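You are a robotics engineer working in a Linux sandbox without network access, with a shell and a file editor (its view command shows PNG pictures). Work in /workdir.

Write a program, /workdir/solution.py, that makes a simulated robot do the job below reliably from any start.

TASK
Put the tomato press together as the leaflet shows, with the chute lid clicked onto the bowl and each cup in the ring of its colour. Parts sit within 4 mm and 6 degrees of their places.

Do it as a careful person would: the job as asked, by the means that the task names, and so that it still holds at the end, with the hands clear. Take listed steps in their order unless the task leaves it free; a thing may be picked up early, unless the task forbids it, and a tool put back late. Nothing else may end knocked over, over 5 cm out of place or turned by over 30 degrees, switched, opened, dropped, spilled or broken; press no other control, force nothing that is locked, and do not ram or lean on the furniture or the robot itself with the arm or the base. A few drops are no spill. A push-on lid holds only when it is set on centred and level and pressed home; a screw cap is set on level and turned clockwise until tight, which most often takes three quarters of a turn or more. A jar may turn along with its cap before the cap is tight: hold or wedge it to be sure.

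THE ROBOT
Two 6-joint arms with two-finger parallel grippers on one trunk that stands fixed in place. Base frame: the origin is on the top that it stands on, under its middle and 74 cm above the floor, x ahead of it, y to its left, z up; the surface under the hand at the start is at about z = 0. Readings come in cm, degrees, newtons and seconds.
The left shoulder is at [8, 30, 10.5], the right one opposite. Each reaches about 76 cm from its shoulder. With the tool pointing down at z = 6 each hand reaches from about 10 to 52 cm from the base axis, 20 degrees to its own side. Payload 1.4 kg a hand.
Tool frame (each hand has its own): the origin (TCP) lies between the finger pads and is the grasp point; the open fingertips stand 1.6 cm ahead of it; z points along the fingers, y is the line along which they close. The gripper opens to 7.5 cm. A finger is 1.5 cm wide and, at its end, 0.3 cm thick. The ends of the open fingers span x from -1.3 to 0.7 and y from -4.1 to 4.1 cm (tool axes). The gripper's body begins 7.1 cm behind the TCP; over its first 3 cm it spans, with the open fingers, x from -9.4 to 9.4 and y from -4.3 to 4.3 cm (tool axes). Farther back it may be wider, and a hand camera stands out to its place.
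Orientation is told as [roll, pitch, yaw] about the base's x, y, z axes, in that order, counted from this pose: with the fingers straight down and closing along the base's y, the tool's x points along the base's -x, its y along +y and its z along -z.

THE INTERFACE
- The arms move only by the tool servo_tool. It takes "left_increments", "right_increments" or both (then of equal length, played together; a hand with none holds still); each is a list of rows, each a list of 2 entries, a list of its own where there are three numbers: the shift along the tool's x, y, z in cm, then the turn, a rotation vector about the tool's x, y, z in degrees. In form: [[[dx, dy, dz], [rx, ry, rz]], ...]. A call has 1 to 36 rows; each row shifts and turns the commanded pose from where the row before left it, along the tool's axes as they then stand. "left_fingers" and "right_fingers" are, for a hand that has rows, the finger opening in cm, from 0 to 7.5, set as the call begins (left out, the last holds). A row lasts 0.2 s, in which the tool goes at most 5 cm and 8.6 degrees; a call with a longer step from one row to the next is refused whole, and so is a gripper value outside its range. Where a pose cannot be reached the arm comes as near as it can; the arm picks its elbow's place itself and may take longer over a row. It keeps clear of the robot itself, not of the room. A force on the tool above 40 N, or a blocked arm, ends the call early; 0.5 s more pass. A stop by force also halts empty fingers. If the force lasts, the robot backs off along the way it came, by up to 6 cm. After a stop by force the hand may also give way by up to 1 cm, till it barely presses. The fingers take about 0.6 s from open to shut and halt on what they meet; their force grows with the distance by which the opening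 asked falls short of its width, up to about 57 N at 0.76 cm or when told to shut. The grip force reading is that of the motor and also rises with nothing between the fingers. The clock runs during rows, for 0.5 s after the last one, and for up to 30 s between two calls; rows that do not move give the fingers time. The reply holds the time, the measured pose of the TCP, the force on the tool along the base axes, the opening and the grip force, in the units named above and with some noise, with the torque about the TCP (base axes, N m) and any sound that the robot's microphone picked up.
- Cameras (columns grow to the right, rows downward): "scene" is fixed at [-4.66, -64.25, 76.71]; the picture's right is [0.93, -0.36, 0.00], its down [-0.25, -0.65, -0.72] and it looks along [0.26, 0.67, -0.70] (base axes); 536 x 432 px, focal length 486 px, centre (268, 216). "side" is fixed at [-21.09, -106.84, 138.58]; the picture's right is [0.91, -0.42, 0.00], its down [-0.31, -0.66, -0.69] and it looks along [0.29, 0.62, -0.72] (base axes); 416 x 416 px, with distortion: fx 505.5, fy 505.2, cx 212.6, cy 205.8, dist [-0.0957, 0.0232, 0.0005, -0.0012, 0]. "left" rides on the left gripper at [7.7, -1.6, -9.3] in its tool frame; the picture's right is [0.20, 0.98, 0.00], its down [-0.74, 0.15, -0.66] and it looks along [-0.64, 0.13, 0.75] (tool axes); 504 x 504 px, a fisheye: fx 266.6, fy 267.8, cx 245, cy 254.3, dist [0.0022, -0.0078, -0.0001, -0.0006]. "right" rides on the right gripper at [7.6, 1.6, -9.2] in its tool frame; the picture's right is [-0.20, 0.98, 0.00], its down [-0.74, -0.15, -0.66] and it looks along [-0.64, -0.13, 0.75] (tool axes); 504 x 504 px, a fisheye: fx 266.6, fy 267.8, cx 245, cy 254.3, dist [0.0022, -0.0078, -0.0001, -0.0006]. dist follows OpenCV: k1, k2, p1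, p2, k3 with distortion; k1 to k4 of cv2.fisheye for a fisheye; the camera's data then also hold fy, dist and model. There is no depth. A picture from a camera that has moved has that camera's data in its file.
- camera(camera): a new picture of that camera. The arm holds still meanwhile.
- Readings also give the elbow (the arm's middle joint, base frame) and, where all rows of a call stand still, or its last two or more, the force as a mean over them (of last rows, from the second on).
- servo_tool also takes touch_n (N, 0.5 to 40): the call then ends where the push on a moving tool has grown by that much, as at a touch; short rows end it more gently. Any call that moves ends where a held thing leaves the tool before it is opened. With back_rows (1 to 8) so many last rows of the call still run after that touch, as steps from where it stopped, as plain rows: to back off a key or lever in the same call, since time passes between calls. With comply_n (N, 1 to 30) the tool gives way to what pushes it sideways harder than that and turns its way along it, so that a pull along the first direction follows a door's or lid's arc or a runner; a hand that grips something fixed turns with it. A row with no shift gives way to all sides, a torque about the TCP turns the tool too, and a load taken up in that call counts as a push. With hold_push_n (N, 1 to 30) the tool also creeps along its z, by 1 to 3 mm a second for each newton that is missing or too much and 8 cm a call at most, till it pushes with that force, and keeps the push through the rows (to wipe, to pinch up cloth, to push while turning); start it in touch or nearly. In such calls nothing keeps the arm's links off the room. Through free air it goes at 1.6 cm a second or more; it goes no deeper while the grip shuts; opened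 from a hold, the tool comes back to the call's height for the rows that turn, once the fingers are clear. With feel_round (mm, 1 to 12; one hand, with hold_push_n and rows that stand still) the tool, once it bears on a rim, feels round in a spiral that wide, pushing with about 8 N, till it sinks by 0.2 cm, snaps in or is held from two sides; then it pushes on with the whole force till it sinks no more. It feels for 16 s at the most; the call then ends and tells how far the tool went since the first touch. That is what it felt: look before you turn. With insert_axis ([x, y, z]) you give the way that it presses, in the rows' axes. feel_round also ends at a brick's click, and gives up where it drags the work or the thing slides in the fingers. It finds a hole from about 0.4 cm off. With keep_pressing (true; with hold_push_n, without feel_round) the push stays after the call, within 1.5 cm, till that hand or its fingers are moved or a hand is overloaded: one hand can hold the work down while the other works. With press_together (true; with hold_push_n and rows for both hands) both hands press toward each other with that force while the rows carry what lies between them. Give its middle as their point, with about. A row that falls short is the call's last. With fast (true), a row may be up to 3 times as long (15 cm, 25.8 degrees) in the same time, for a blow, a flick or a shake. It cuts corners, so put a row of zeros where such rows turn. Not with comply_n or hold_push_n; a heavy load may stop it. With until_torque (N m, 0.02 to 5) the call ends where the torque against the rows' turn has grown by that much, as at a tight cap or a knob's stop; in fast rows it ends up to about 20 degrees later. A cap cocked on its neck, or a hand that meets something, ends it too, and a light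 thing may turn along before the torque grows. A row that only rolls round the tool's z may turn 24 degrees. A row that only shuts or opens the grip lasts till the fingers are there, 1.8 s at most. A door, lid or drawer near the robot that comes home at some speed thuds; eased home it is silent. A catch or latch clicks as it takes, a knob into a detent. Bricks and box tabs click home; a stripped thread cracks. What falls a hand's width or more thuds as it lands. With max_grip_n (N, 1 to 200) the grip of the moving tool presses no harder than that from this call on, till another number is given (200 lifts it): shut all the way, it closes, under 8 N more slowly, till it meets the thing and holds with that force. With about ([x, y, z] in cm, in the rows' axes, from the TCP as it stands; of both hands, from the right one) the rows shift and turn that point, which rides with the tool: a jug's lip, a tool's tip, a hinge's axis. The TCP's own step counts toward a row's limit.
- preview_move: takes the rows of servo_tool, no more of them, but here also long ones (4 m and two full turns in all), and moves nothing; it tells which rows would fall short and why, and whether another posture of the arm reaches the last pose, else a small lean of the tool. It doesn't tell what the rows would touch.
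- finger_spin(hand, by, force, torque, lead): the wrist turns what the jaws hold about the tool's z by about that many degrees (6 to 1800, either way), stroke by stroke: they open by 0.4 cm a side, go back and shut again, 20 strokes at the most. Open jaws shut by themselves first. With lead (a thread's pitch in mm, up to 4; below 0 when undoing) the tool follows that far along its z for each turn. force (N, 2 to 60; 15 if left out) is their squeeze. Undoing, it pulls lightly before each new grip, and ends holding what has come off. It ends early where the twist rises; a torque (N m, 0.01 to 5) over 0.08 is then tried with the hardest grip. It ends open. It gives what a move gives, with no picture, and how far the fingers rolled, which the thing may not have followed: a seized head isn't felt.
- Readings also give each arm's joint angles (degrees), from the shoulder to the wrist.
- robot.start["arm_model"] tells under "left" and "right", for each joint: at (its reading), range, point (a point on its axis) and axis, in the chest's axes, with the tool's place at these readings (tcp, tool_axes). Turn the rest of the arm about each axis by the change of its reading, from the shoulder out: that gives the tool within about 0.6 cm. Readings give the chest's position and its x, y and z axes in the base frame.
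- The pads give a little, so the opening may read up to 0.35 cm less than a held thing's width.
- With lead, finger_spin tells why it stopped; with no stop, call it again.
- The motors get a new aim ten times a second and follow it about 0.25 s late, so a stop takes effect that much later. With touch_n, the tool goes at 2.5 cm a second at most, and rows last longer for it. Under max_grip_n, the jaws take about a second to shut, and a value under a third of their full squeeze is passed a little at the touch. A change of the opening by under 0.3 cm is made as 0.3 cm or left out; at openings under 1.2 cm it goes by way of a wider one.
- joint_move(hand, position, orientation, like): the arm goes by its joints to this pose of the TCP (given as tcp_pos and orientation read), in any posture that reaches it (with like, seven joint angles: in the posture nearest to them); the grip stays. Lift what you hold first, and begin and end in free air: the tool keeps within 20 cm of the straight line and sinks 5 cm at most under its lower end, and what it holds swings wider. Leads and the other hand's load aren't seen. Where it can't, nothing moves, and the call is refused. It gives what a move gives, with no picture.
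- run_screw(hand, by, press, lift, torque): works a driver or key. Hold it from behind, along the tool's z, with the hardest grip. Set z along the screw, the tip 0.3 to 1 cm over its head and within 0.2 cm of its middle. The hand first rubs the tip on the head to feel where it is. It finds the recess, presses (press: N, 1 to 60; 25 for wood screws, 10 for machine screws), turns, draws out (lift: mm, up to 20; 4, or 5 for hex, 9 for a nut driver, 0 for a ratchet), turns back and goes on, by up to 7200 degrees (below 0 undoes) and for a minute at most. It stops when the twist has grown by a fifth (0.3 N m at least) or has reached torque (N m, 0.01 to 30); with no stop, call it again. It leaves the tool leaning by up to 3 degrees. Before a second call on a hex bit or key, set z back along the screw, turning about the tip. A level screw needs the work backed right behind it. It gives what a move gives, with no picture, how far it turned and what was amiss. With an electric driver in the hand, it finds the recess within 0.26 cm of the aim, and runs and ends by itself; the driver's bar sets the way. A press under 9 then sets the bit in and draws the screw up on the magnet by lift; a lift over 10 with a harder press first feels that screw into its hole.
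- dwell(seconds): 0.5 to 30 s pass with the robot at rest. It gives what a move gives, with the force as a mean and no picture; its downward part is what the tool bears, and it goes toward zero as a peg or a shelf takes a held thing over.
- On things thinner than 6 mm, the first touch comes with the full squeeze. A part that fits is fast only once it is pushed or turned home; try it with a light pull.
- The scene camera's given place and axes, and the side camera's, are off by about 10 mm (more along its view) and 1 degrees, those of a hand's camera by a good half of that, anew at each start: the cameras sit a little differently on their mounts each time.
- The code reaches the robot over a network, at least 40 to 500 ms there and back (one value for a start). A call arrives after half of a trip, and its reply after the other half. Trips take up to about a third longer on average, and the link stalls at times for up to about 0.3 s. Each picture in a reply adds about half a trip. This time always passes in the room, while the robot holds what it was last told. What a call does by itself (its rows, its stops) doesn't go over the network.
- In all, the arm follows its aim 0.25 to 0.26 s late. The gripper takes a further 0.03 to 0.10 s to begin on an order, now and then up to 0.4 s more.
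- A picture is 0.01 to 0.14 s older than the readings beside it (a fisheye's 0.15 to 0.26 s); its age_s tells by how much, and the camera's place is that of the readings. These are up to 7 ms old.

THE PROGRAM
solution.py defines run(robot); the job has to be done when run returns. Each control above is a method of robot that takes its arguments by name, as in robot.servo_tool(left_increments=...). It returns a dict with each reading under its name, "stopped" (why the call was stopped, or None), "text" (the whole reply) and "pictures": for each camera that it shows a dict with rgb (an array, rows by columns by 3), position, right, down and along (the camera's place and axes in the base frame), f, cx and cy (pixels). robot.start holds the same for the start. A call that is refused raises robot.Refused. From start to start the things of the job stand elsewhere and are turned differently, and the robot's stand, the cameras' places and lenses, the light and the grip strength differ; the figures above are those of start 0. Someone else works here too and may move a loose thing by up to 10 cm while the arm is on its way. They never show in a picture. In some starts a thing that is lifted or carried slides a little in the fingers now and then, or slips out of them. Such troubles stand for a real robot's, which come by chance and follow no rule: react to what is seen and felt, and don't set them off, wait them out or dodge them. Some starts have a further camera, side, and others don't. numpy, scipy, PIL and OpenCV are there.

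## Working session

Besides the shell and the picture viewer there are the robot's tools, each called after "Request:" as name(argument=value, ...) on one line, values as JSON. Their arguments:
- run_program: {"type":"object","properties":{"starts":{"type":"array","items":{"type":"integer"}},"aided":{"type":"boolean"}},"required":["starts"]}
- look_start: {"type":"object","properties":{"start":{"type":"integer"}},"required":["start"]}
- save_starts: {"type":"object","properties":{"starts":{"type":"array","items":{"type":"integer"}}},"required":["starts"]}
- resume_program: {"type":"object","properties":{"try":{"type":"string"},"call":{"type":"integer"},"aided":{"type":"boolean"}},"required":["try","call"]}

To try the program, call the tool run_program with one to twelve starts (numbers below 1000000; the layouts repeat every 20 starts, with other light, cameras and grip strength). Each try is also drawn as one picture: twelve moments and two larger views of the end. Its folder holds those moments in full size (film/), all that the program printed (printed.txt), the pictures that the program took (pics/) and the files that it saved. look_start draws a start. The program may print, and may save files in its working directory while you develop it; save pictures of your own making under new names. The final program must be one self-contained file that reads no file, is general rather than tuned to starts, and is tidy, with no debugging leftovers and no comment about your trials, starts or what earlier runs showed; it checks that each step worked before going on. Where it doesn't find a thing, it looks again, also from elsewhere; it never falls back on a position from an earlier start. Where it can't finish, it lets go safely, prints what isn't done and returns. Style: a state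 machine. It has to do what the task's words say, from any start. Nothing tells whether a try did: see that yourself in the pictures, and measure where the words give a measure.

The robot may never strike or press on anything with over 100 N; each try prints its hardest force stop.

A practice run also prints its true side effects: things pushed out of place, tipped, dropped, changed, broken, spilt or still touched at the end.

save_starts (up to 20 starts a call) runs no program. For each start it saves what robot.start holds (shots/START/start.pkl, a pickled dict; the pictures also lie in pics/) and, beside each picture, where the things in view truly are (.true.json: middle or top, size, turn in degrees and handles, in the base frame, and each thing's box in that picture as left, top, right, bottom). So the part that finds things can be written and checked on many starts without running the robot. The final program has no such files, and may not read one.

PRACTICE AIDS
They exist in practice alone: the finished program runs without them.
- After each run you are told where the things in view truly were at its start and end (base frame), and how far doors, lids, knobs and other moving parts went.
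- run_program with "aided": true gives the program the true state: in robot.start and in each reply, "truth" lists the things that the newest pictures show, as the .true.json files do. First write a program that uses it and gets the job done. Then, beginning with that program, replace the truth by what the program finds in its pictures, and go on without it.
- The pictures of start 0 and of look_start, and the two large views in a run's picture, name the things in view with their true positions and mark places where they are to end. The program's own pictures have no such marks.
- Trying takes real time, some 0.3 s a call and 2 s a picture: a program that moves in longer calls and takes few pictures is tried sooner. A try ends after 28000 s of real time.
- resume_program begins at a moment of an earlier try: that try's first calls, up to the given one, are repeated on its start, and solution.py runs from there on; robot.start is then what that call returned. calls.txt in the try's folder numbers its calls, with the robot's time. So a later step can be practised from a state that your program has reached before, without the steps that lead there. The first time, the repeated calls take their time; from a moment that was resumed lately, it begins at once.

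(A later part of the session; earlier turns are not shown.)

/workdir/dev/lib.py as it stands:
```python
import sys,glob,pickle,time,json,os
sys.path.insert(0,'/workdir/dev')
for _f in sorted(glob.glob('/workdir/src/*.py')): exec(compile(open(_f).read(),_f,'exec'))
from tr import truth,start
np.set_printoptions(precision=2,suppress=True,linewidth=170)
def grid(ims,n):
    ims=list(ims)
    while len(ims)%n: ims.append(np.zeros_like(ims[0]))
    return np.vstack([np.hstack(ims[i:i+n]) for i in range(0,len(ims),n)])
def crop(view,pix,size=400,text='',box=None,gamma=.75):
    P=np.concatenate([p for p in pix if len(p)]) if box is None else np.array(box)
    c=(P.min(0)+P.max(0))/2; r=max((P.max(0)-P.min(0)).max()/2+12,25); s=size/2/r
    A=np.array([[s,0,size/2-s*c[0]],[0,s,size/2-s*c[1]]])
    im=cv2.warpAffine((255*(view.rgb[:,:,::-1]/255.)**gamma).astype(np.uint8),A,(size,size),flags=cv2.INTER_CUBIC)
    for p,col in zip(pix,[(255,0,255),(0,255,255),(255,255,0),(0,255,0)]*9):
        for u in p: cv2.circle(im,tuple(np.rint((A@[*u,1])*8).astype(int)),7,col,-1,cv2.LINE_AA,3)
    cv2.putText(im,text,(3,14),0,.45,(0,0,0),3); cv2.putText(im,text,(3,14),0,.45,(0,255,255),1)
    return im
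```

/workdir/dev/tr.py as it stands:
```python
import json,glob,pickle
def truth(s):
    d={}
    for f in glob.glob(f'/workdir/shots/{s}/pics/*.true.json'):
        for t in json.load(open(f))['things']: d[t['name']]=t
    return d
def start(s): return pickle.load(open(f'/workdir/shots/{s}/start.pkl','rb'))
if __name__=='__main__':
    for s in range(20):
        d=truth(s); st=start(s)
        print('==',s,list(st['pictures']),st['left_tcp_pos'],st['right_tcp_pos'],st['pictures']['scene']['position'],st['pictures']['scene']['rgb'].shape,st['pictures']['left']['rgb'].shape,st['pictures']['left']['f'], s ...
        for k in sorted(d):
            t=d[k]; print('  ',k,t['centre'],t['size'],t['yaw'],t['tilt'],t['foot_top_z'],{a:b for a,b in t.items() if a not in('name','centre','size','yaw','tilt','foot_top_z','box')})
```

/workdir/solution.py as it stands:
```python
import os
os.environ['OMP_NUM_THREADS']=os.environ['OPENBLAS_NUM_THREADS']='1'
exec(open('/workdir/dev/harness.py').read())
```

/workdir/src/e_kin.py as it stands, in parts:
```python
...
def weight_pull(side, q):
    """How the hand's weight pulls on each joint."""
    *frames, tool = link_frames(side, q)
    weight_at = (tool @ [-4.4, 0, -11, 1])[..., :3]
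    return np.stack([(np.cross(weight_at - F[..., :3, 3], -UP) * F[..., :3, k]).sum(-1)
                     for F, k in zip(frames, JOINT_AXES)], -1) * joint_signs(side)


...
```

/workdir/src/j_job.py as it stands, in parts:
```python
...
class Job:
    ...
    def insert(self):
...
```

```bash
cd /workdir && sed -E 's/(look[^;]*;[^;]*;[^;]*);.*/\1/' runs/012_start2/log.txt | cut -c1-180
```

```text
yaw now -169.81064461804633
    move#170 r n4 err 0.13 -0.13 -0.65 dq 1.1 F [5.5, 6.2, 4.7] w 1.48 
  look47#171 r True auger 0.59/115 d0.05 a0.1; green cup 0.64/84 d0.11 a0.2; base 0.83/114 d0.11 a0.2
     inhand -0.16 0.19 0.04 1.61 0.66 0.41 | off seat 0.17 0.01 3.30 tilt 1.5 yaw -167.9
     truth 0.02 0.11 18.80 [15.1, 22.5] tilt 0 yaw -160.0 | est 0.09 0.07 18.69
    move#172 r n2 err 0.08 0.03 -0.40 dq 0.4 F [6.2, 4.7, 4.7] w 1.48 
    move#173 r n2 err 0.02 0.01 -0.00 dq 0.7 F [1.8, 1.0, -1.9] w 1.48 
    move#174 r n8 err -0.22 -0.15 0.70 dq 0.9 F [3.9, 3.1, 7.0] w 1.48 
   >> down est off 0.08 -0.19 2.42 tilt 0.7 yaw -168.1 F [3.9, 3.1, 7.0]
    move#175 r n4 err -0.19 -0.11 0.67 dq 1.1 F [3.4, 1.0, 7.9] w 1.48 
   >> -172 est off 0.04 -0.21 2.39 tilt 0.5 yaw -171.9 F [3.4, 1.0, 7.9]
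    move#176 r n4 err -0.20 -0.13 0.47 dq 0.9 F [4.9, 2.2, 3.9] w 1.48 
   >> -176 est off 0.05 -0.19 2.20 tilt 0.6 yaw -175.9 F [4.9, 2.2, 3.9]
    move#177 r n4 err -0.17 -0.03 -0.04 dq 0.7 F [1.6, 0.1, 2.4] w 1.48 
   >> -180 est off -0.01 -0.20 1.67 tilt 0.3 yaw -179.8 F [1.6, 0.1, 2.4]
  look48#178 r True auger 0.64/81 d0.37 a2.9; green cup 0.67/69 d0.09 a0.1; base 0.82/91 d0.11 a0.2
     inhand -0.05 -0.15 0.03 -1.22 0.35 10.64 | off seat 0.03 0.22 1.69 tilt 2.8 yaw -169.7
     truth 0.11 -0.00 17.20 [13.4, 21.0] tilt 1 yaw -172.0 | est 0.07 0.05 17.09
    move#179 r n13 err 0.08 -0.10 0.37 dq 0.6 F [-4.4, -6.7, -6.8] w 1.48 
   >> 1 est off 0.07 0.15 1.40 tilt 0.8 yaw -179.7 F [-4.4, -6.7, -6.8]
    move#180 r n5 err 0.06 -0.04 -0.04 dq 0.5 F [1.3, 0.1, 0.1] w 1.48 
   >> 0.3 est off 0.04 0.09 0.27 tilt 0.3 yaw -179.9 F [1.3, 0.1, 0.1]
    move#181 r n3 err 0.12 -0.03 0.34 dq 0.5 F [5.8, 3.5, 4.6] w 1.48 
   >> -0.2 est off 0.02 0.16 0.16 tilt 0.5 yaw -179.9 F [5.8, 3.5, 4.6]
    move#182 r n4 err 0.07 -0.08 0.81 dq 0.9 F [3.8, 2.0, 4.7] w 1.48 
   >> -0.7 est off 0.00 0.18 0.16 tilt 1.3 yaw -179.9 F [3.8, 2.0, 4.7]
    move#183 r n6 err 0.02 -0.06 1.25 dq 1.2 F [1.7, -0.2, 6.8] w 1.48 
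   >> -1.2 est off -0.06 0.15 0.12 tilt 1.7 yaw -179.8 F [1.7, -0.2, 6.8]
    move#184 r n7 err 0.00 -0.13 1.70 dq 1.8 F [1.4, -0.2, 10.8] w 1.48 
   >> -1.7 est off -0.02 0.18 0.09 tilt 2.3 yaw -180.0 F [1.4, -0.2, 10.8]
  look49#185 r True auger 0.66/39 d0.58 a3.6; green cup 0.67/59 d0.11 a0.1; base 0.79/94 d0.11 a0.2
     inhand -0.04 0.42 0.06 2.12 -1.05 8.50 | off seat -0.11 -0.37 0.17 tilt 3.2 yaw 178.0
     truth 0.11 -0.00 15.60 [11.8, 19.4] tilt 2 yaw 178.0 | est 0.08 -0.29 15.57
    move#186 r n4 err -0.18 -0.10 0.25 dq 0.8 F [-4.2, -5.7, -6.1] w 1.48 
release #186 auger 80s
    fingers (2.3200000000000003,) -> 2.3 0.0
    move#188 r n6 err 0.15 0.02 0.62 dq 0.8 F [-5.3, -5.5, -6.1] w 2.3 
    move#189 r n4 err -0.01 0.04 0.68 dq 1.4 F [-5.6, -4.4, -6.8] w 2.3 
  look50#190 r True auger 0.65/94 d0.18 a1.4; green cup 0.56/17 d0.07 a0.1; base 0.78/35 d0.17 a0.3
     off seat -0.19 0.10 -0.01 tilt 1.3 yaw 178.9
     truth 0.01 0.01 15.60 [11.9, 19.3] tilt 0 yaw -180.0 | est -0.11 0.09 15.39
choose #190 lid 88s
  plan right tilt 40 drop 0 cost 3.8
reach #190 lid 90s
    move#191 r n17 err 0.09 0.07 0.55 dq 0.7 F [3.9, 2.6, 2.1] w 7.09 
  look51#192 r True lid 0.71/229 d0.08 a0.2; bowl 0.56/21 d0.28 a0.2; funnel 0.63/39 d0.17 a0.1
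     truth 24.26 2.72 4.70 [0.4, 8.9] tilt 0 yaw -6.0 | est 24.15 2.84 4.62
grasp #192 lid 98s
    move#193 r n4 err 0.04 0.03 0.45 dq 0.8 F [-0.5, 1.1, 2.3] w 7.09 
  look52#194 r True lid 0.65/247 d0.10 a0.2; base 0.86/86 d0.09 a0.1; bowl 0.60/24 d0.12 a0.2
     truth 24.26 2.72 4.70 [0.4, 8.9] tilt 0 yaw -6.0 | est 24.14 2.84 4.61
    move#195 r n3 err 0.06 0.00 0.16 dq 0.2 F [-0.2, 1.0, 2.8] w 7.09 
    move#196 r n7 err -0.01 0.11 0.03 dq 0.2 F [0.3, -0.1, 2.7] w 7.09 
    fingers (0,) -> 4.79 57.0
    move#198 r n5 err -0.37 -0.02 -0.54 dq 0.4 F [0.8, 0.8, -4.0] w 4.79 
  look53#199 r True lid 0.65/244 d0.09 a0.1; base 0.90/85 d0.06 a0.1; bowl 0.63/20 d0.12 a0.3
     inhand 0.03 0.08 -0.12 0.23 -0.19 -0.11 | off seat 24.11 2.49 -11.65 tilt 1.2 yaw -156.5
     truth 24.23 2.32 6.10 [1.7, 10.5] tilt 1 yaw -6.0 | est 24.12 2.53 5.99
carry #199 lid 115s
    move#200 r n25 err -0.12 0.13 -0.03 dq 0.2 F [-2.8, -3.8, -6.0] w 4.79 
  look54#201 r True lid 0.71/245 d0.07 a0.4; bowl 0.69/67 d0.07 a0.1; sieve 0.70/68 d0.07 a0.1
     inhand 0.05 0.11 -0.12 0.44 -0.32 -0.12 | off seat -0.06 -0.18 8.12 tilt 0.3 yaw -129.7
     truth -0.10 -0.09 25.80 [21.6, 30.1] tilt 0 yaw 21.0 | est -0.13 -0.22 25.68
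    move#202 r n3 err -0.01 -0.16 -0.59 dq 0.8 F [4.4, 3.9, 3.8] w 4.79 
    move#203 r n3 err -0.02 0.04 -0.46 dq 0.7 F [1.5, 0.2, -3.0] w 4.79 
    move#204 r n7 err 0.03 0.04 0.16 dq 0.6 F [5.3, 4.2, 4.3] w 4.79 
  look55#205 r True lid 0.72/246 d0.02 a0.2; base 0.68/24 d0.15 a0.2; bowl 0.73/69 d0.06 a0.1
     inhand 0.05 0.12 -0.12 0.50 -0.38 -0.13 | off seat -0.06 -0.05 3.63 tilt 0.3 yaw -129.8
     truth -0.19 0.02 21.40 [17.1, 25.7] tilt 0 yaw 20.0 | est -0.12 -0.10 21.19
    move#206 r n2 err 0.06 -0.05 0.04 dq 0.1 F [4.8, 5.3, 3.1] w 4.79 
    move#207 r n2 err -0.07 0.04 -0.21 dq 0.3 F [4.0, 3.7, 3.6] w 4.79 
    move#208 r n2 err 0.08 -0.03 0.04 dq 0.2 F [-1.7, -1.0, -4.5] w 4.79 
    move#209 r n2 err 0.01 0.05 0.02 dq 0.1 F [3.6, 2.5, 1.4] w 4.79 
    move#210 r n4 err 0.02 -0.05 -0.02 dq 0.2 F [4.7, 5.2, 3.5] w 4.79 
   >> 2.4 est off 0.06 0.03 2.38 tilt 0.1 yaw -130.2 F [4.7, 5.2, 3.5]
    move#211 r n3 err -0.05 -0.01 0.25 dq 0.3 F [5.0, 3.6, 4.2] w 4.79 
   >> 1.8 est off -0.02 -0.03 2.06 tilt 0.3 yaw -130.0 F [5.0, 3.6, 4.2]
    move#212 r n4 err -0.06 -0.10 0.86 dq 0.9 F [3.9, 3.4, 5.4] w 4.79 
   >> 1.2 est off 0.02 0.04 2.10 tilt 1.2 yaw -130.2 F [3.9, 3.4, 5.4]
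  look56#213 r True lid 0.67/245 d0.01 a0.1; green cup 0.55/14 d0.10 a0.1; base 0.80/37 d0.07 a0.2
     inhand 0.06 0.12 -0.12 0.50 -0.39 -0.14 | off seat -0.01 -0.03 2.18 tilt 1.3 yaw -130.2
     truth 0.01 0.01 19.90 [15.5, 24.3] tilt 1 yaw 20.0 | est 0.01 -0.17 19.74
    move#214 r n7 err 0.05 -0.06 1.37 dq 1.2 F [1.4, 1.6, 9.6] w 4.79 
   >> 0.6 est off -0.07 0.18 2.02 tilt 1.8 yaw -130.2 F [1.4, 1.6, 9.6]
    move#215 r n8 err -0.04 0.06 1.94 dq 1.6 F [-0.8, -0.8, 8.9] w 4.79 
   >> 0 est off -0.28 0.17 2.03 tilt 2.8 yaw -130.0 F [-0.8, -0.8, 8.9]
  look57#216 r True lid 0.67/199 d0.21 a2.0; base 0.74/31 d0.12 a0.1; bowl 0.62/59 d0.04 a0.1
     inhand 0.08 0.33 -0.13 2.46 -0.70 -0.32 | off seat -0.08 -0.01 2.05 tilt 0.9 yaw -130.1
     truth -0.09 0.01 19.80 [15.4, 24.2] tilt 1 yaw 20.0 | est -0.08 -0.13 19.61
    move#217 r n10 err -0.09 -0.28 2.70 dq 2.9 F [2.1, 1.1, 9.5] w 4.79 
   >> -0.6 est off -0.01 0.16 2.23 tilt 3.8 yaw -130.5 F [2.1, 1.1, 9.5]
    ## servo_tool {} heard: snap
    move#218 r n13 err 0.06 0.08 2.97 dq 2.8 F [-1.9, -3.4, 10.1] w 4.79 
   >> -1.2 est off -0.42 0.40 1.92 tilt 4.6 yaw -130.4 F [-1.9, -3.4, 10.1]
  look58#219 r True lid 0.70/195 d0.56 a4.8; base 0.80/25 d0.10 a0.1; bowl 0.70/48 d0.12 a0.2
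     inhand 0.15 0.88 -0.08 7.23 -1.19 -0.75 | off seat -0.00 -0.12 1.99 tilt 0.5 yaw -131.0
     truth -0.09 0.01 19.70 [15.4, 24.0] tilt 0 yaw 21.0 | est -0.08 -0.17 19.55
    move#220 r n14 err 0.16 -0.12 3.60 dq 3.3 F [-2.0, 0.4, 11.4] w 4.79 
   >> -1.8 est off -0.28 0.49 1.97 tilt 5.2 yaw -131.8 F [-2.0, 0.4, 11.4]
    move#221 r n16 err 0.06 0.09 4.17 dq 3.7 F [-5.8, -3.6, 14.6] w 4.77 
   >> -2.4 est off -0.53 0.44 1.96 tilt 5.8 yaw -131.5 F [-5.8, -3.6, 14.6]
  look59#222 r True lid 0.70/188 d0.71 a6.3; bowl 0.79/30 d0.18 a0.1
     inhand 0.23 1.57 0.05 13.52 -1.88 -1.62 | off seat -0.02 -0.08 1.98 tilt 0.7 yaw -132.4
     truth -0.08 0.11 19.70 [15.4, 23.9] tilt 0 yaw 23.0 | est -0.09 -0.11 19.54
    move#223 r n18 err 0.35 -0.09 4.70 dq 4.5 F [-5.4, -3.2, 12.3] w 4.75 
   >> -3 est off -0.36 0.84 1.94 tilt 7.1 yaw -132.6 F [-5.4, -3.2, 12.3]
    move#224 r n20 err 0.36 0.17 4.94 dq 4.2 F [-8.1, -7.4, 13.8] w 4.75 
   >> -3.6 est off -0.63 0.86 1.57 tilt 7.1 yaw -132.3 F [-8.1, -7.4, 13.8]
  look60#225 r True lid 0.69/181 d0.96 a8.4; bowl 0.55/22 d0.17 a0.1
     inhand 0.41 2.45 0.38 21.75 -3.22 -2.38 | off seat -0.07 0.00 1.68 tilt 1.3 yaw -133.2
     truth -0.08 0.11 19.70 [15.4, 24.0] tilt 0 yaw 25.0 | est -0.16 0.01 19.23
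    move#226 r n2 err 0.12 -0.23 0.40 dq 0.6 F [3.2, 4.5, 2.0] w 4.75 
release #226 lid 269s
    fingers (5.66,) -> 5.64 0.2
    move#228 r n7 err 0.18 0.06 0.99 dq 1.0 F [-4.0, -1.8, -4.4] w 5.64 
    move#229 r n6 err 0.09 0.03 1.02 dq 0.9 F [-4.0, -3.2, -5.4] w 5.64 
  look61#230 r True lid 0.70/99 d2.06 a0.4
     off seat 0.32 -0.04 1.99 tilt 0.4 yaw -133.5
     truth -0.08 0.11 19.70 [15.4, 23.9] tilt 0 yaw 25.0 | est 0.26 -0.08 19.55
choose #230 funnel 276s
  plan right tilt 51 drop 0 cost 4.3
reach #230 funnel 277s
    move#231 r n33 err -0.09 -0.50 0.58 dq 1.1 F [0.8, -0.2, 2.0] w 1.96 
  look62#232 r True funnel 0.69/240 d0.29 a0.2
     truth 43.44 3.28 2.20 [0.4, 4.0] tilt 0 yaw 99.0 | est 43.37 3.64 2.14
grasp #232 funnel 286s
    move#233 r n4 err 0.00 -0.12 0.55 dq 1.1 F [-1.4, 0.5, 2.4] w 1.96 
  look63#234 r True funnel 0.65/256 d0.18 a0.2
     truth 43.44 3.28 2.20 [0.4, 4.0] tilt 0 yaw 99.0 | est 43.37 3.64 2.15
    move#235 r n4 err -0.03 -0.10 0.14 dq 0.5 F [-1.9, -0.2, 2.1] w 1.96 
    move#236 r n6 err 0.08 0.00 0.25 dq 0.3 F [-1.2, -0.7, 3.0] w 1.96 
    fingers (0,) -> 0.15 57.2
    move#238 r n5 err -0.08 0.01 -0.34 dq 0.7 F [-0.2, 0.1, -3.9] w 0.15 
  look64#239 r True funnel 0.65/264 d0.29 a1.6
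     inhand 0.16 -0.13 0.02 -1.60 -0.25 -0.18 | off seat -32.08 28.44 -20.57 tilt 2.3 yaw 8.1
     truth 43.24 3.20 4.00 [1.9, 6.1] tilt 2 yaw 99.0 | est 43.15 3.49 4.04
carry #239 funnel 300s
    move#240 r n32 err -0.08 0.29 -0.57 dq 0.9 F [-3.9, -1.4, -5.3] w 0.15 
  look65#241 r True funnel 0.57/264 d0.03 a0.1; bowl 0.58/67 d0.21 a0.1; lid 0.64/208 d0.32 a0.2
     inhand 0.17 -0.14 0.01 -1.54 -0.29 -0.17 | off seat 0.25 0.10 2.85 tilt 1.2 yaw 39.3
     truth -0.20 -0.08 27.30 [25.3, 29.2] tilt 2 yaw 131.0 | est -0.16 -0.22 27.11
insert #241 funnel 315s
    move#242 r n2 err 0.01 -0.00 -0.02 dq 0.5 F [3.3, 2.3, 3.9] w 0.15 
    move#243 r n3 err 0.06 0.06 0.02 dq 0.3 F [4.5, 3.2, 4.4] w 0.15 
  look66#244 r True funnel 0.58/263 d0.01 a0.1; bowl 0.59/73 d0.08 a0.1; lid 0.66/210 d0.03 a0.1
     inhand 0.17 -0.14 0.00 -1.49 -0.30 -0.17 | off seat 0.01 -0.08 2.07 tilt 0.4 yaw 39.8
     truth -0.08 0.21 26.50 [24.6, 28.4] tilt 1 yaw 131.0 | est -0.13 0.01 26.29
    move#245 r n2 err 0.03 0.02 0.02 dq 0.2 F [4.4, 2.1, 3.9] w 0.15 
    move#246 r n6 err -0.05 0.01 -0.02 dq 0.1 F [4.9, 1.8, 3.3] w 0.15 
    move#247 r n2 err 0.03 0.03 0.16 dq 0.5 F [4.9, 1.1, 3.2] w 0.15 
  look67#248 r True funnel 0.68/248 d0.01 a0.1; red cup 0.50/27 d0.06 a0.0 MISS; base 0.86/84 d0.08 a0.1
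     inhand 0.17 -0.14 0.00 -1.47 -0.34 -0.17 | off seat 0.02 -0.02 0.10 tilt 0.1 yaw 39.8
     truth -0.08 0.11 24.50 [22.7, 26.4] tilt 0 yaw 132.0 | est -0.07 -0.04 24.44
release #248 funnel 335s
    fingers (1.15,) -> 1.16 0.1
    move#250 r n5 err 0.18 0.11 0.23 dq 0.8 F [0.3, 1.1, -3.6] w 1.16 
    move#251 r n3 err 0.25 0.14 0.16 dq 0.8 F [-3.3, -0.8, -5.0] w 1.16 
  look68#252 r True funnel 0.77/239 d0.08 a0.2; bowl 0.66/62 d0.18 a0.2; lid 0.61/162 d0.14 a0.2
     off seat 0.03 -0.08 -0.00 tilt 0.4 yaw 39.9
     truth -0.08 0.11 24.50 [22.7, 26.3] tilt 0 yaw 132.0 | est -0.11 -0.01 24.38
choose #252 pusher 347s
  plan right tilt 50 drop 0.5 cost 7.6
reach #252 pusher 348s
    move#254 r n37 err -0.11 0.05 0.26 dq 0.5 F [1.0, 0.1, 2.0] w 4.54 
  look69#255 r True pusher 0.81/122 d0.17 a0.3
     truth -20.98 -14.87 4.40 [0.4, 8.3] tilt 0 yaw -65.0 | est -20.93 -15.11 4.21
grasp #255 pusher 358s
    move#256 r n4 err 0.08 -0.06 0.15 dq 0.2 F [-1.6, -0.8, 3.0] w 4.54 
  look70#257 r True pusher 0.81/125 d0.23 a0.2
     truth -20.98 -14.87 4.40 [0.4, 8.3] tilt 0 yaw -65.0 | est -20.92 -15.11 4.22
    move#258 r n3 err -0.16 0.06 0.17 dq 0.5 F [-0.1, 0.2, 2.7] w 4.54 
    move#259 r n2 err -0.11 0.01 -0.12 dq 0.2 F [-2.9, -6.2, -2.3] w 4.54 
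    move#260 r n6 err -0.13 -0.03 0.12 dq 0.6 F [0.4, -0.1, 3.2] w 4.54 
    move#261 r n2 err -0.07 0.03 0.04 dq 0.1 F [-1.3, -0.3, 2.2] w 4.54 
    fingers (0,) -> 2.47 57.1
    move#263 r n5 err -0.03 -0.21 -0.96 dq 0.9 F [0.0, 0.8, -3.5] w 2.47 
  look71#264 r True pusher 0.76/120 d0.10 a0.9
     inhand -0.06 -0.12 -0.04 -0.77 0.53 -0.11 | off seat 25.12 -4.62 -18.33 tilt 1.3 yaw -5.1
     truth -20.79 -15.08 5.30 [1.2, 9.3] tilt 2 yaw -65.0 | est -20.75 -15.20 5.24
carry #264 pusher 372s
    move#265 r n30 err 0.13 -0.07 0.28 dq 1.0 F [-2.7, -1.9, -5.1] w 2.47 
  look72#266 r True pusher 0.78/121 d0.07 a0.5; funnel 0.76/226 d0.16 a0.3; lid 0.72/55 d0.05 a0.2
     inhand -0.07 -0.07 -0.05 -0.36 0.50 -0.11 | off seat -0.13 -0.13 7.29 tilt 0.3 yaw -40.8
     truth -0.08 0.21 31.00 [27.0, 35.0] tilt 0 yaw -100.0 | est -0.07 0.20 30.82
insert #266 pusher 384s
    move#267 r n4 err -0.04 -0.02 -0.19 dq 0.8 F [4.8, 4.6, 6.4] w 2.47 
    move#268 r n2 err -0.13 -0.05 -0.04 dq 0.3 F [3.9, 3.5, 6.5] w 2.47 
  look73#269 r True pusher 0.75/120 d0.05 a0.1; funnel 0.78/203 d0.05 a0.1; lid 0.70/86 d0.11 a0.1
     inhand -0.06 -0.09 -0.06 -0.35 0.45 -0.11 | off seat 0.02 0.17 5.29 tilt 0.4 yaw -39.9
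     truth 0.01 0.01 29.00 [25.0, 33.0] tilt 1 yaw -100.0 | est 0.01 -0.10 28.82
    move#270 r n2 err -0.01 0.02 -0.14 dq 0.3 F [4.4, 4.0, 5.3] w 2.47 
    move#271 r n6 err -0.06 -0.03 0.06 dq 0.1 F [4.7, 4.0, 5.3] w 2.47 
    move#272 r n8 err -0.04 -0.00 0.09 dq 0.2 F [5.1, 2.6, 4.2] w 2.45 
  look74#273 r True pusher 0.92/17 d0.03 a0.0; funnel 0.81/162 d0.12 a0.3; lid 0.73/153 d0.08 a0.2
     inhand -0.06 -0.09 -0.06 -0.34 0.44 -0.11 | off seat 0.00 -0.03 0.54 tilt 0.2 yaw -40.2
     truth 0.01 0.01 24.20 [20.2, 28.2] tilt 1 yaw -100.0 | est -0.07 -0.02 24.06
release #273 pusher 409s
    fingers (3.3600000000000003,) -> 3.36 0.1
    move#275 r n6 err 0.14 0.04 0.40 dq 1.0 F [-4.4, -4.0, -5.9] w 3.36 
    move#276 r n5 err 0.20 0.12 0.47 dq 0.9 F [-4.3, -4.0, -7.7] w 3.36 
  look75#277 r True pusher 0.81/91 d0.17 a1.0; funnel 0.76/175 d0.16 a0.2
     off seat 0.01 0.03 0.08 tilt 1.1 yaw -40.2
     truth 0.01 0.01 23.70 [19.7, 27.6] tilt 0 yaw -100.0 | est 0.00 -0.12 23.59
choose #277  418s
  plan right tilt 50 drop 0.5 cost 7.6
finish #277  418s
end 418s {'servo_tool': 330, 'nservo_tool': 79, 'rows': 603, 'camera': 47, 'ncamera': 29} cpu 44
```

View /workdir/runs/012_start2/film.png

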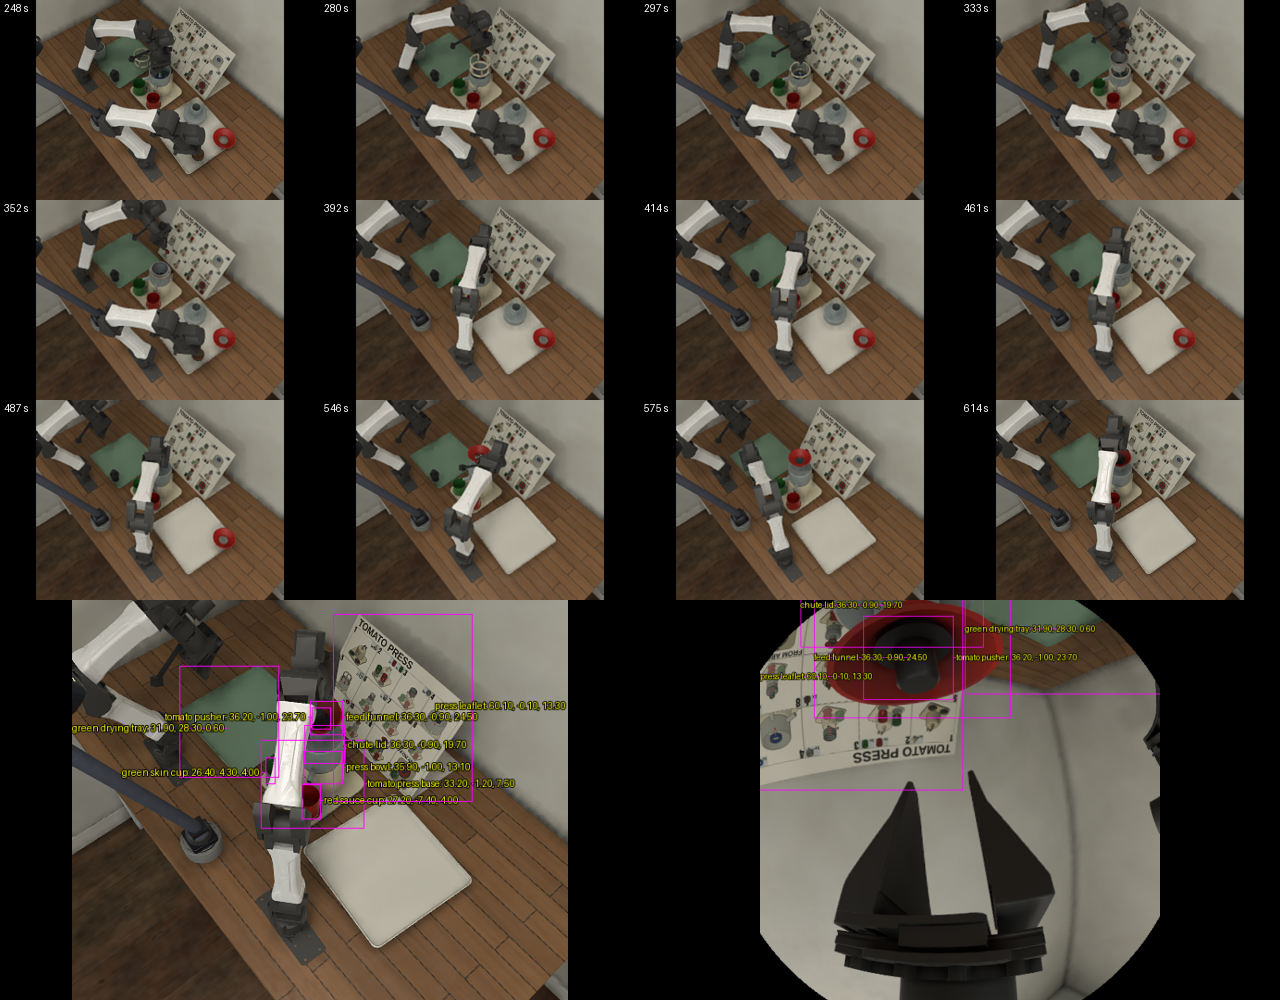

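```bash
cd /workdir && for d in runs/006_* runs/007_*; do echo $d $(stat -c %y $d/solution.py | cut -c12-19) $(ls -tr --time-style=full-iso -l $d/pics | sed -n '2p;$p' | awk '{print substr($7,1,8)}') $(stat -c %y $d/film.png | cut -c12-19); done; nproc; free -g; ls runs/012_start2/pics | tail -30 | tr '\n' ' '
```

```text
runs/006_start0 10:49:46 00:00:00 00:00:00 00:00:00
runs/006_start10 10:49:18 00:00:00 00:00:00 00:00:00
runs/006_start12 10:48:35 00:00:00 00:00:00 00:00:00
runs/006_start13 10:49:41 00:00:00 00:00:00 00:00:00
runs/006_start14 10:49:50 00:00:00 00:00:00 00:00:00
runs/006_start16 10:48:31 00:00:00 00:00:00 00:00:00
runs/006_start17 10:49:17 00:00:00 00:00:00 00:00:00
runs/006_start18 10:49:20 00:00:00 00:00:00 00:00:00
runs/006_start19 10:49:51 00:00:00 00:00:00 00:00:00
runs/006_start2 10:48:37 00:00:00 00:00:00 00:00:00
runs/006_start6 10:49:10 00:00:00 00:00:00 00:00:00
runs/006_start8 10:48:37 00:00:00 00:00:00 00:00:00
runs/007_start0 11:11:22 00:00:00 00:00:00 00:00:00
runs/007_start4 11:11:22 00:00:00 00:00:00 00:00:00
2
               total        used        free      shared  buff/cache   available
Mem:               3           0           3           0           0           3
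Swap:              0           0           0
270_right.json 270_right.png 272_right.json 272_right.png 274_right.json 274_right.png 279_right.json 279_right.png 282_right.json 282_right.png 285_right.json 285_right.png 289_right.json 289_right.png 293_right.json 293_right.png 297_right.json 297_right.png 299_right.json 299_right.png 306_right.json 306_right.png 308_right.json 308_right.png 311_right.json 311_right.png 316_right.json 316_right.png 320_right.json 320_right.png 
```

```bash
cd /workdir && python - <<'E'
import cv2,glob,numpy as np
fs=sorted(glob.glob('runs/012_start2/pics/*right.png'))
ims=[cv2.imread(f)[::-1,::-1] for f in fs[-27::3]][:9]
ims=[(255*(i/255.)**.75).astype(np.uint8) for i in ims]
cv2.imwrite('out/a.png',np.vstack([np.hstack(ims[i:i+3]) for i in (0,3,6)]))
E
```

```text
(no output)
```

View /workdir/out/a.png

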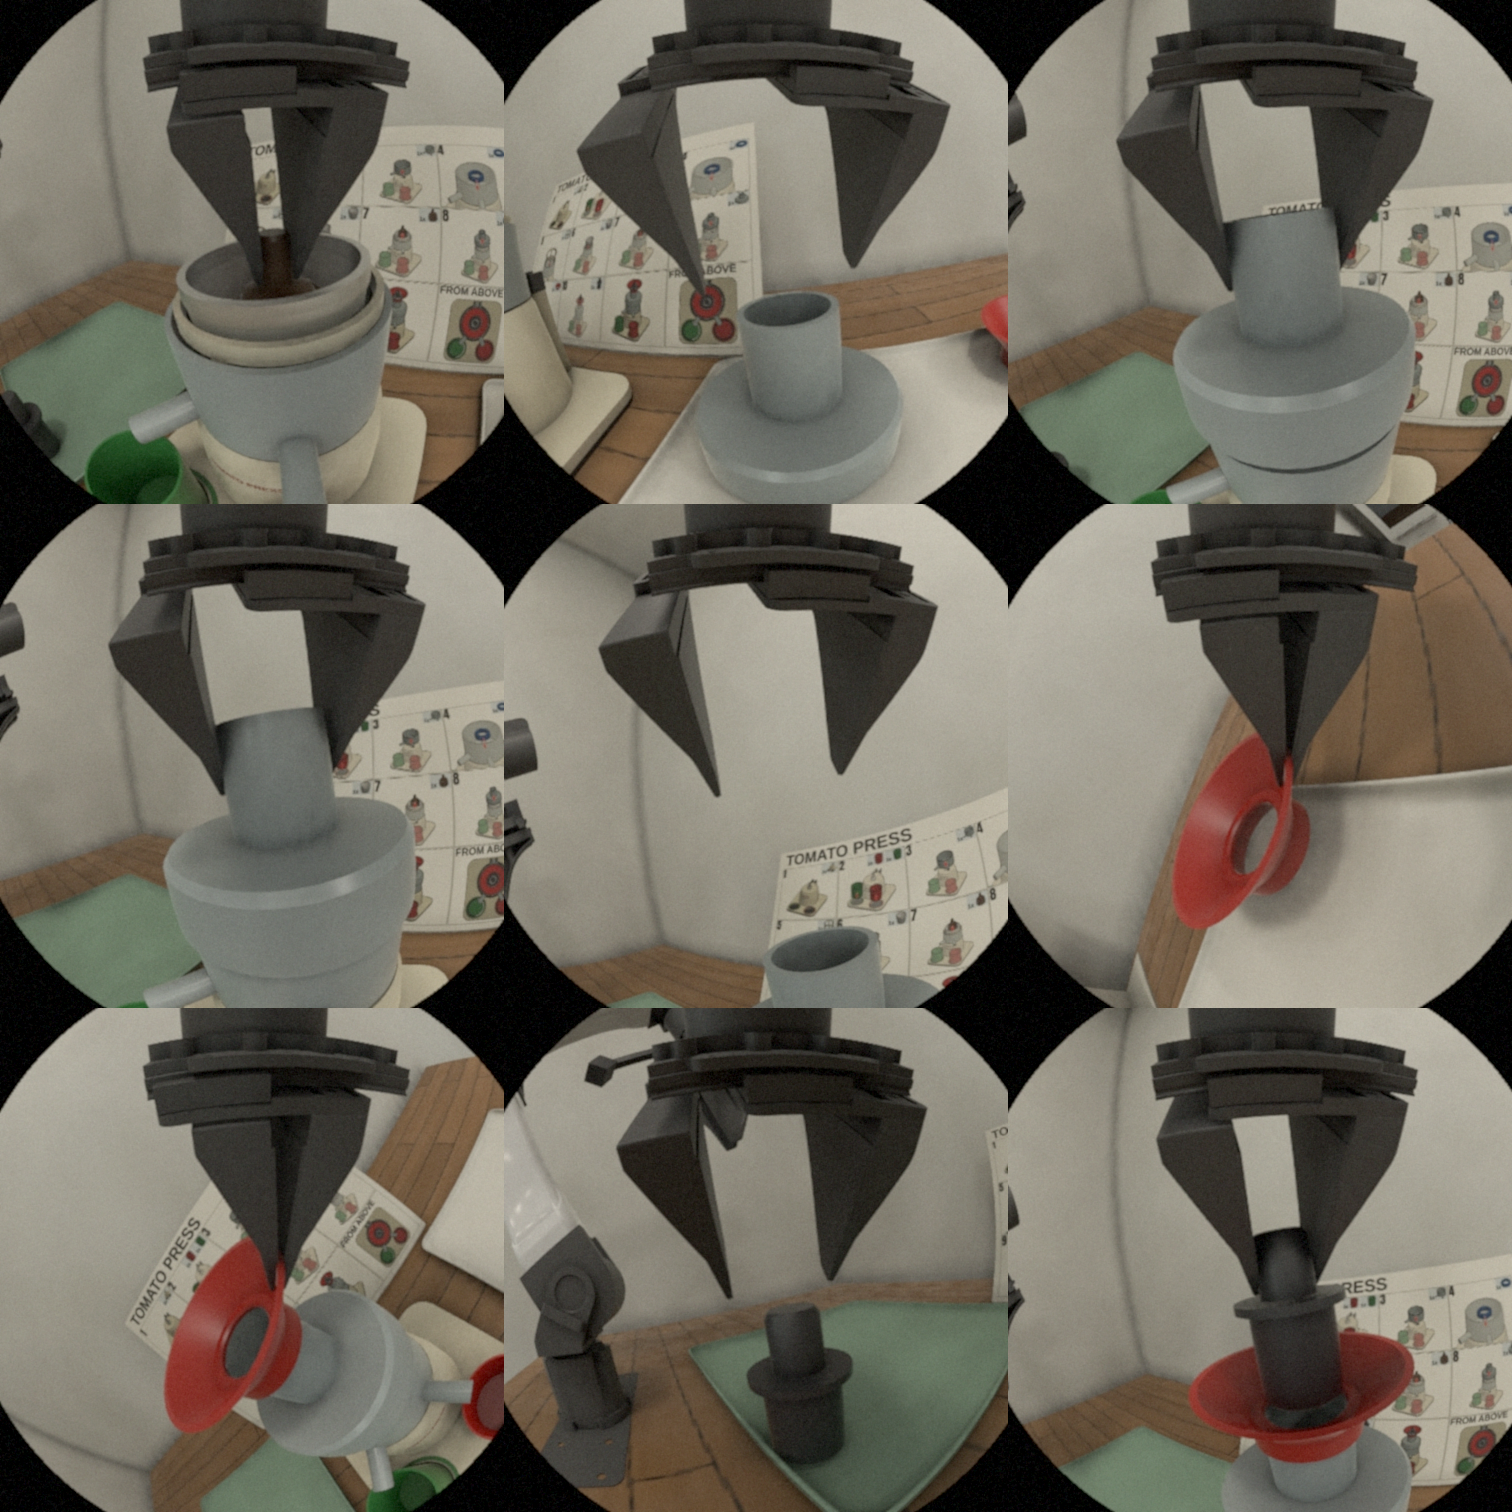

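```bash
cd /workdir && grep -h heard runs/*/log.txt | sort | uniq -c; python - <<'E'
import sys; sys.path.insert(0,'dev')
from tr import *
ab={'press leaflet':'L','tomato press base':'B','press bowl':'bowl','chute lid':'lid','feed funnel':'fun','press auger':'aug','tomato pusher':'push','shaft seal':'seal','wiper cage':'cage','sieve basket':'siev','red sauce cup':'red','green skin cup':'grn'}
for s in range(20):
    d=truth(s); print(s,' '.join(f"{v}({d[k]['centre'][0]:.0f},{d[k]['centre'][1]:.0f}"+(f",{d[k]['yaw']:.0f})" if v in('L','B','bowl') else ')') for k,v in ab.items() if k in d))
E
cat > dev/t14.py <<'E'
from lib import *
R=[json.loads(l) for f in sys.argv[1:] for l in open(f)]
print(len(R))
for k in range(6):
    X=[];Y=[]
    for r in R:
        s=r['sense'][k]
        if abs(s)<1: continue
        side=SIDES[r['arm']]; q=np.array(r['q']); p=weight_pull(side,q)[k]
        X.append([1,p/30,s,s*abs(p)/30,(r['held'] is not None)*p/30]); Y.append(r['lag'][k])
    X=np.array(X);Y=np.array(Y); ok=np.abs(Y)<4; X=X[ok];Y=Y[ok]
    c=np.linalg.lstsq(X,Y,rcond=None)[0]; print(k,len(Y),c,'rms',np.std(Y-X@c).round(2),'pull range',X[:,1].min().round(2),X[:,1].max().round(2))
E
python dev/t14.py runs/009*/lags.jsonl runs/010*/lags.jsonl runs/011*/lags.jsonl runs/012*/lags.jsonl
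```

```text
      1     ## servo_tool {} heard: snap
0 L(60,10,-86) B(33,9,-86) bowl(37,46,-86) lid(37,-16) fun(41,-29) aug(23,-34) push(21,35) seal(23,28) cage(38,30) siev(20,46) red(25,-22) grn(21,-12)
1 L(60,10,-90) B(33,9,-86) bowl(35,47,-83) lid(43,-16) fun(47,-35) aug(18,-31) push(21,36) seal(26,27) cage(36,30) siev(20,46) red(28,-24) grn(29,-13)
2 L(60,-0,-90) B(33,-1,-86) bowl(38,36,-86) lid(41,-25) fun(42,-44) aug(28,-42) push(20,19) seal(29,19) cage(39,20) siev(21,39) red(25,-32) grn(28,-20)
3 L(60,23,-90) B(33,19,-86) bowl(38,56,-88) lid(43,-6) fun(45,-24) aug(11,-17) push(24,46) seal(20,36) cage(36,40) siev(23,57) red(28,-18) grn(27,-5)
4 L(60,10,-86) B(33,9,-88) bowl(38,46,-86) lid(42,-17) fun(45,-33) aug(31,-35) push(20,26) seal(30,36) cage(39,30) siev(20,47) red(27,-25) grn(24,-14)
5 L(60,16,-91) B(32,14,-86) bowl(38,51,-86) lid(41,-10) fun(47,-28) aug(16,-24) push(23,41) seal(22,35) cage(39,35) siev(23,52) red(32,-30) grn(24,-11)
6 B(32,19,-88) bowl(38,56,-86) lid(42,-3) fun(42,-22) aug(7,-11) push(23,46) seal(30,43) cage(39,40) siev(23,56) red(28,-20) grn(26,-1)
7 L(60,10,-86) B(33,9,-86) bowl(38,46,-86) lid(40,-14) fun(42,-29) aug(23,-32) push(22,38) seal(30,34) cage(39,30) siev(20,49) red(26,-22) grn(26,-10)
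8 L(60,27,-87) B(33,19,-86) bowl(36,56,-92) lid(39,-5) fun(46,-22) aug(11,-11) push(21,48) seal(19,41) cage(36,41) siev(19,60) red(31,-19) grn(26,-7)
9 L(60,10,-86) B(33,9,-86) bowl(36,46,-85) lid(41,-13) fun(36,-30) aug(23,-32) push(22,36) seal(26,27) cage(38,31) siev(21,48) red(26,-21) grn(28,-11)
10 B(38,-26,-86) bowl(40,12,-84) lid(47,-48) fun(52,-63) aug(34,-59) push(24,-0) seal(30,-8) cage(42,-5) siev(25,12) red(13,-60) grn(36,-44)
11 L(61,4,-86) B(32,9,-88) bowl(37,46,-88) lid(40,-15) fun(44,-33) aug(28,-35) push(20,37) seal(28,28) cage(39,30) siev(22,47) red(24,-23) grn(24,-13)
12 L(60,21,-86) B(27,19,-87) bowl(38,56,-86) lid(43,-7) fun(46,-24) aug(30,-24) push(21,48) seal(24,40) cage(35,41) siev(23,56) red(32,-16) grn(29,-4)
13 L(60,16,-90) B(32,8,-87) bowl(36,48,-87) lid(40,-13) fun(39,-28) aug(25,-36) push(20,38) seal(22,30) cage(33,31) siev(21,52) red(26,-23) grn(24,-13)
14 B(34,-21,-87) bowl(38,16,-89) lid(40,-44) fun(42,-58) aug(7,-60) push(20,8) seal(29,0) cage(39,1) siev(23,18) red(30,-65) grn(25,-46)
15 L(60,20,-86) B(33,19,-86) bowl(37,57,-86) lid(42,-3) fun(40,-21) aug(29,-16) push(25,47) seal(23,36) cage(41,41) siev(22,58) red(18,-15) grn(26,-1)
16 B(38,-26,-86) bowl(43,13,-131) lid(48,-49) fun(45,-66) aug(33,-69) push(28,-9) seal(35,-9) cage(44,-5) siev(28,12) red(12,-57) grn(35,-46)
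17 L(61,16,-87) B(35,14,-89) bowl(38,52,-84) lid(42,-8) fun(41,-24) aug(18,-21) push(23,41) seal(29,30) cage(39,35) siev(21,54) red(26,-23) grn(26,-5)
18 B(33,19,-87) bowl(35,56,-8) lid(42,-4) fun(41,-23) aug(9,-9) push(22,46) seal(22,38) cage(33,40) siev(22,57) red(27,-13) grn(27,-1)
19 L(59,9,-90) B(33,9,-86) bowl(38,46,-86) lid(42,-16) fun(44,-31) aug(16,-28) push(23,36) seal(28,25) cage(39,30) siev(21,49) red(30,-31) grn(26,-15)Traceback (most recent call last):
  File "/workdir/dev/t14.py", line 2, in <module>
    R=[json.loads(l) for f in sys.argv[1:] for l in open(f)]
                                                    ~~~~^^^
FileNotFoundError: [Errno 2] No such file or directory: 'runs/009*/lags.jsonl'
```

```bash
cd /workdir && python dev/t14.py runs/01*/lags.jsonl; python - <<'E'
import json,numpy as np
np.set_printoptions(precision=2,suppress=True,linewidth=170)
for l in open('/workdir/runs/012_start2/lags.jsonl'):
    r=json.loads(l); print(r['c'],r['held'],np.array(r['sense']),np.array(r['lag']),np.array(r['q']).round())
E
```

```text
88
0 45 [-0.07  0.    0.35  0.    0.  ] rms 0.27 pull range 0.0 0.0
1 83 [ 0.08 -0.12  0.01  0.95 -0.21] rms 0.28 pull range 0.47 1.45
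2 86 [-1.17  1.    1.3  -0.46 -0.11] rms 0.37 pull range 0.83 1.18
3 82 [ 0.17 -1.56  0.66  0.75 -1.82] rms 0.45 pull range 0.01 0.39
4 50 [ -0.19  -0.21   0.61   2.18 -12.19] rms 0.21 pull range -0.01 0.13
5 49 [-0.02  0.    0.67  0.    0.  ] rms 0.48 pull range -0.0 0.0
170 None [-1. -1.  1. -1. -1. -1.] [-0.5  -1.79  0.69 -1.51 -1.31 -0.65] [ 40.  24.  56.  77.  79. -28.]
172 None [-0.01 -1.    1.   -1.   -1.    1.  ] [-0.21 -1.59  0.21 -1.   -1.15  0.58] [ 40.  22.  58.  75.  79. -28.]
173 None [ 0.19 -1.   -1.    1.    0.12  1.  ] [-0.16 -1.81 -0.53 -0.31 -0.49  0.35] [ 40.  22.  57.  75.  79. -28.]
189 None [-0.47  1.   -1.    1.   -0.28 -0.4 ] [-0.41  1.48 -1.85  1.32 -0.68 -0.31] [43. 21. 52. 76. 91. -8.]
191 None [-1. -1.  1. -1. -1. -1.] [-0.59 -0.62  0.59 -0.92 -1.06 -0.66] [  7.  -6. 114.  36.  85. -13.]
193 None [-1.  1.  1. -1. -1. -1.] [-0.55  1.31  0.4  -0.83 -1.02 -0.67] [  7.  -6. 119.  31.  84. -14.]
195 None [-0.18  1.    1.   -1.    1.    0.85] [-0.27  1.04  0.67 -1.06  0.21  0.27] [  7.  -5. 120.  30.  84. -14.]
196 None [ 0.66  1.    1.   -1.    0.53  0.14] [-0.19  1.06  0.55 -0.99 -0.08 -0.07] [  7.  -2. 126.  21.  84. -14.]
198 lid [-0.27 -1.   -1.    1.   -0.18 -0.23] [-0.38 -1.06 -1.45 -0.04 -0.56 -0.28] [  7.  -3. 123.  26.  84. -14.]
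200 lid [ 1.  1. -1.  1.  1.  1.] [-0.11  0.77 -1.13  0.01  0.31  0.43] [42. 18. 52. 74. 90. -7.]
202 lid [-0.89 -1.    1.   -1.    1.    1.  ] [-0.38 -1.54  0.37 -1.92  0.39  0.43] [42. 16. 58. 71. 90. -6.]
203 lid [ 1.   -1.   -0.11 -1.    1.    0.29] [ 0.03 -1.86 -0.34 -2.04  0.52  0.06] [42. 16. 57. 71. 90. -6.]
204 lid [ 0.87 -1.    1.   -1.    1.    0.63] [-0.04 -1.81  1.02 -2.21  0.38  0.2 ] [43. 12. 72. 60. 90. -6.]
206 lid [-1.   -1.    1.   -1.    0.05  1.  ] [-0.47 -1.67  0.73 -1.97 -0.07  0.48] [42. 11. 73. 59. 90. -6.]
207 lid [ 1.   -0.35  1.   -0.62  0.82  0.54] [ 0.01 -1.12  0.34 -1.58  0.43  0.37] [43. 11. 74. 59. 90. -6.]
208 lid [-0.57 -0.5  -1.    0.77  0.98  1.  ] [-0.43 -1.27 -0.93 -0.81  0.2   0.49] [42. 11. 73. 59. 91. -6.]
209 lid [ 0.17 -0.62  1.   -0.24 -1.    0.38] [-0.25 -1.38  0.68 -1.45 -0.83  0.23] [43. 11. 73. 59. 90. -6.]
229 None [-0.87  1.   -1.    1.   -0.82 -0.37] [-0.49  0.71 -0.59  0.32 -0.77 -0.31] [42. -6. 89. 33. 90. -5.]
231 None [-1.  1.  1. -1. -1.  1.] [-0.03  1.45  0.76 -1.32 -1.03  0.85] [-51.  18. 109.  36.  44.   3.]
233 None [ 1.  1.  1. -1.  1.  1.] [ 0.48  1.88  0.42 -1.13  0.61  0.75] [-49.  18. 113.  30.  44.   6.]
235 None [ 1.  1.  1. -1.  1.  1.] [ 0.58  1.45  0.75 -1.56  0.72  1.17] [-48.  19. 113.  29.  45.   7.]
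236 None [ 1.  1.  1. -1.  1.  1.] [ 0.48  1.58  0.94 -1.73  0.92  1.25] [-45.  20. 116.  22.  46.  11.]
238 funnel [ 0.13 -1.   -1.    1.    0.06  0.16] [ 0.27 -1.07 -0.63 -0.53  0.01  0.53] [-45.  19. 114.  26.  46.  11.]
240 funnel [ 1.  1. -1. -1.  1.  1.] [-0.28  0.64 -0.97 -1.85 -0.24  0.33] [26. -1. 84. 56. 71. 48.]
242 funnel [-1. -1.  1. -1. -1. -1.] [-0.6  -0.86  0.74 -1.76 -1.42 -0.53] [25. -2. 86. 54. 70. 48.]
243 funnel [-1. -1.  1. -1. -1. -1.] [-0.71 -1.09  1.09 -1.89 -1.56 -0.41] [25. -2. 87. 52. 70. 47.]
245 funnel [-1.   -1.    1.   -1.   -1.    0.01] [-0.68 -0.96  0.9  -1.72 -1.55 -0.02] [25. -2. 89. 52. 70. 47.]
251 None [-0.38  1.   -1.    1.   -0.3  -0.3 ] [-0.43  0.75 -0.55  0.32 -0.79  0.16] [22. -3. 84. 55. 68. 46.]
254 None [ 1.  1.  1. -1.  1. -1.] [ 0.07  1.21  0.79 -1.29  0.42 -0.69] [72. 20. 91. 23. 89. -7.]
256 None [-1.    1.    1.   -1.    0.86  1.  ] [-0.45  1.19  0.82 -1.46  0.15  0.64] [72. 20. 96. 17. 89. -7.]
258 None [-1.    1.    1.   -1.   -1.   -0.29] [-0.61  1.4   0.52 -1.   -0.95 -0.15] [72. 21. 97. 16. 88. -7.]
259 None [-0.66  1.   -1.    1.    1.   -0.54] [-0.53  1.13 -0.95  0.15  0.42 -0.2 ] [72. 21. 97. 16. 88. -7.]
260 None [ 0.01  1.    1.   -1.    1.    0.52] [-0.43  1.3   0.92 -1.79  0.13  0.22] [ 72.  23. 100.  11.  89.  -7.]
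261 None [-1.    0.94  1.   -1.   -1.   -1.  ] [-0.61  1.2   0.72 -1.33 -0.91 -0.52] [ 72.  23. 101.  10.  89.  -7.]
263 pusher [-0.37 -1.   -1.    1.   -0.31 -0.24] [-0.32 -1.56 -1.09 -0.17 -0.47 -0.09] [72. 22. 98. 14. 88. -7.]
265 pusher [-1.  1. -1.  1.  1.  1.] [-0.76  0.65 -0.24 -0.21 -0.66  0.39] [43. 15. 48. 72. 93. -2.]
267 pusher [-0.46 -1.    1.   -1.   -1.   -1.  ] [-0.44 -1.68  1.45 -2.27 -0.93 -0.75] [43. 13. 55. 68. 92. -2.]
268 pusher [ 0.53 -1.    1.   -1.    0.68 -1.  ] [-0.32 -1.29  1.02 -2.04 -0.06 -0.47] [43. 11. 58. 66. 93. -3.]
270 pusher [-0.9  -1.    1.   -1.   -0.94  1.  ] [-0.63 -1.52  1.12 -2.05 -0.97  0.18] [43. 11. 60. 65. 93. -2.]
276 None [-0.78  1.   -1.    1.   -0.64 -0.5 ] [-0.47  0.76 -0.37  0.37 -0.6  -0.41] [43. 13. 50. 68. 93. -2.]
```

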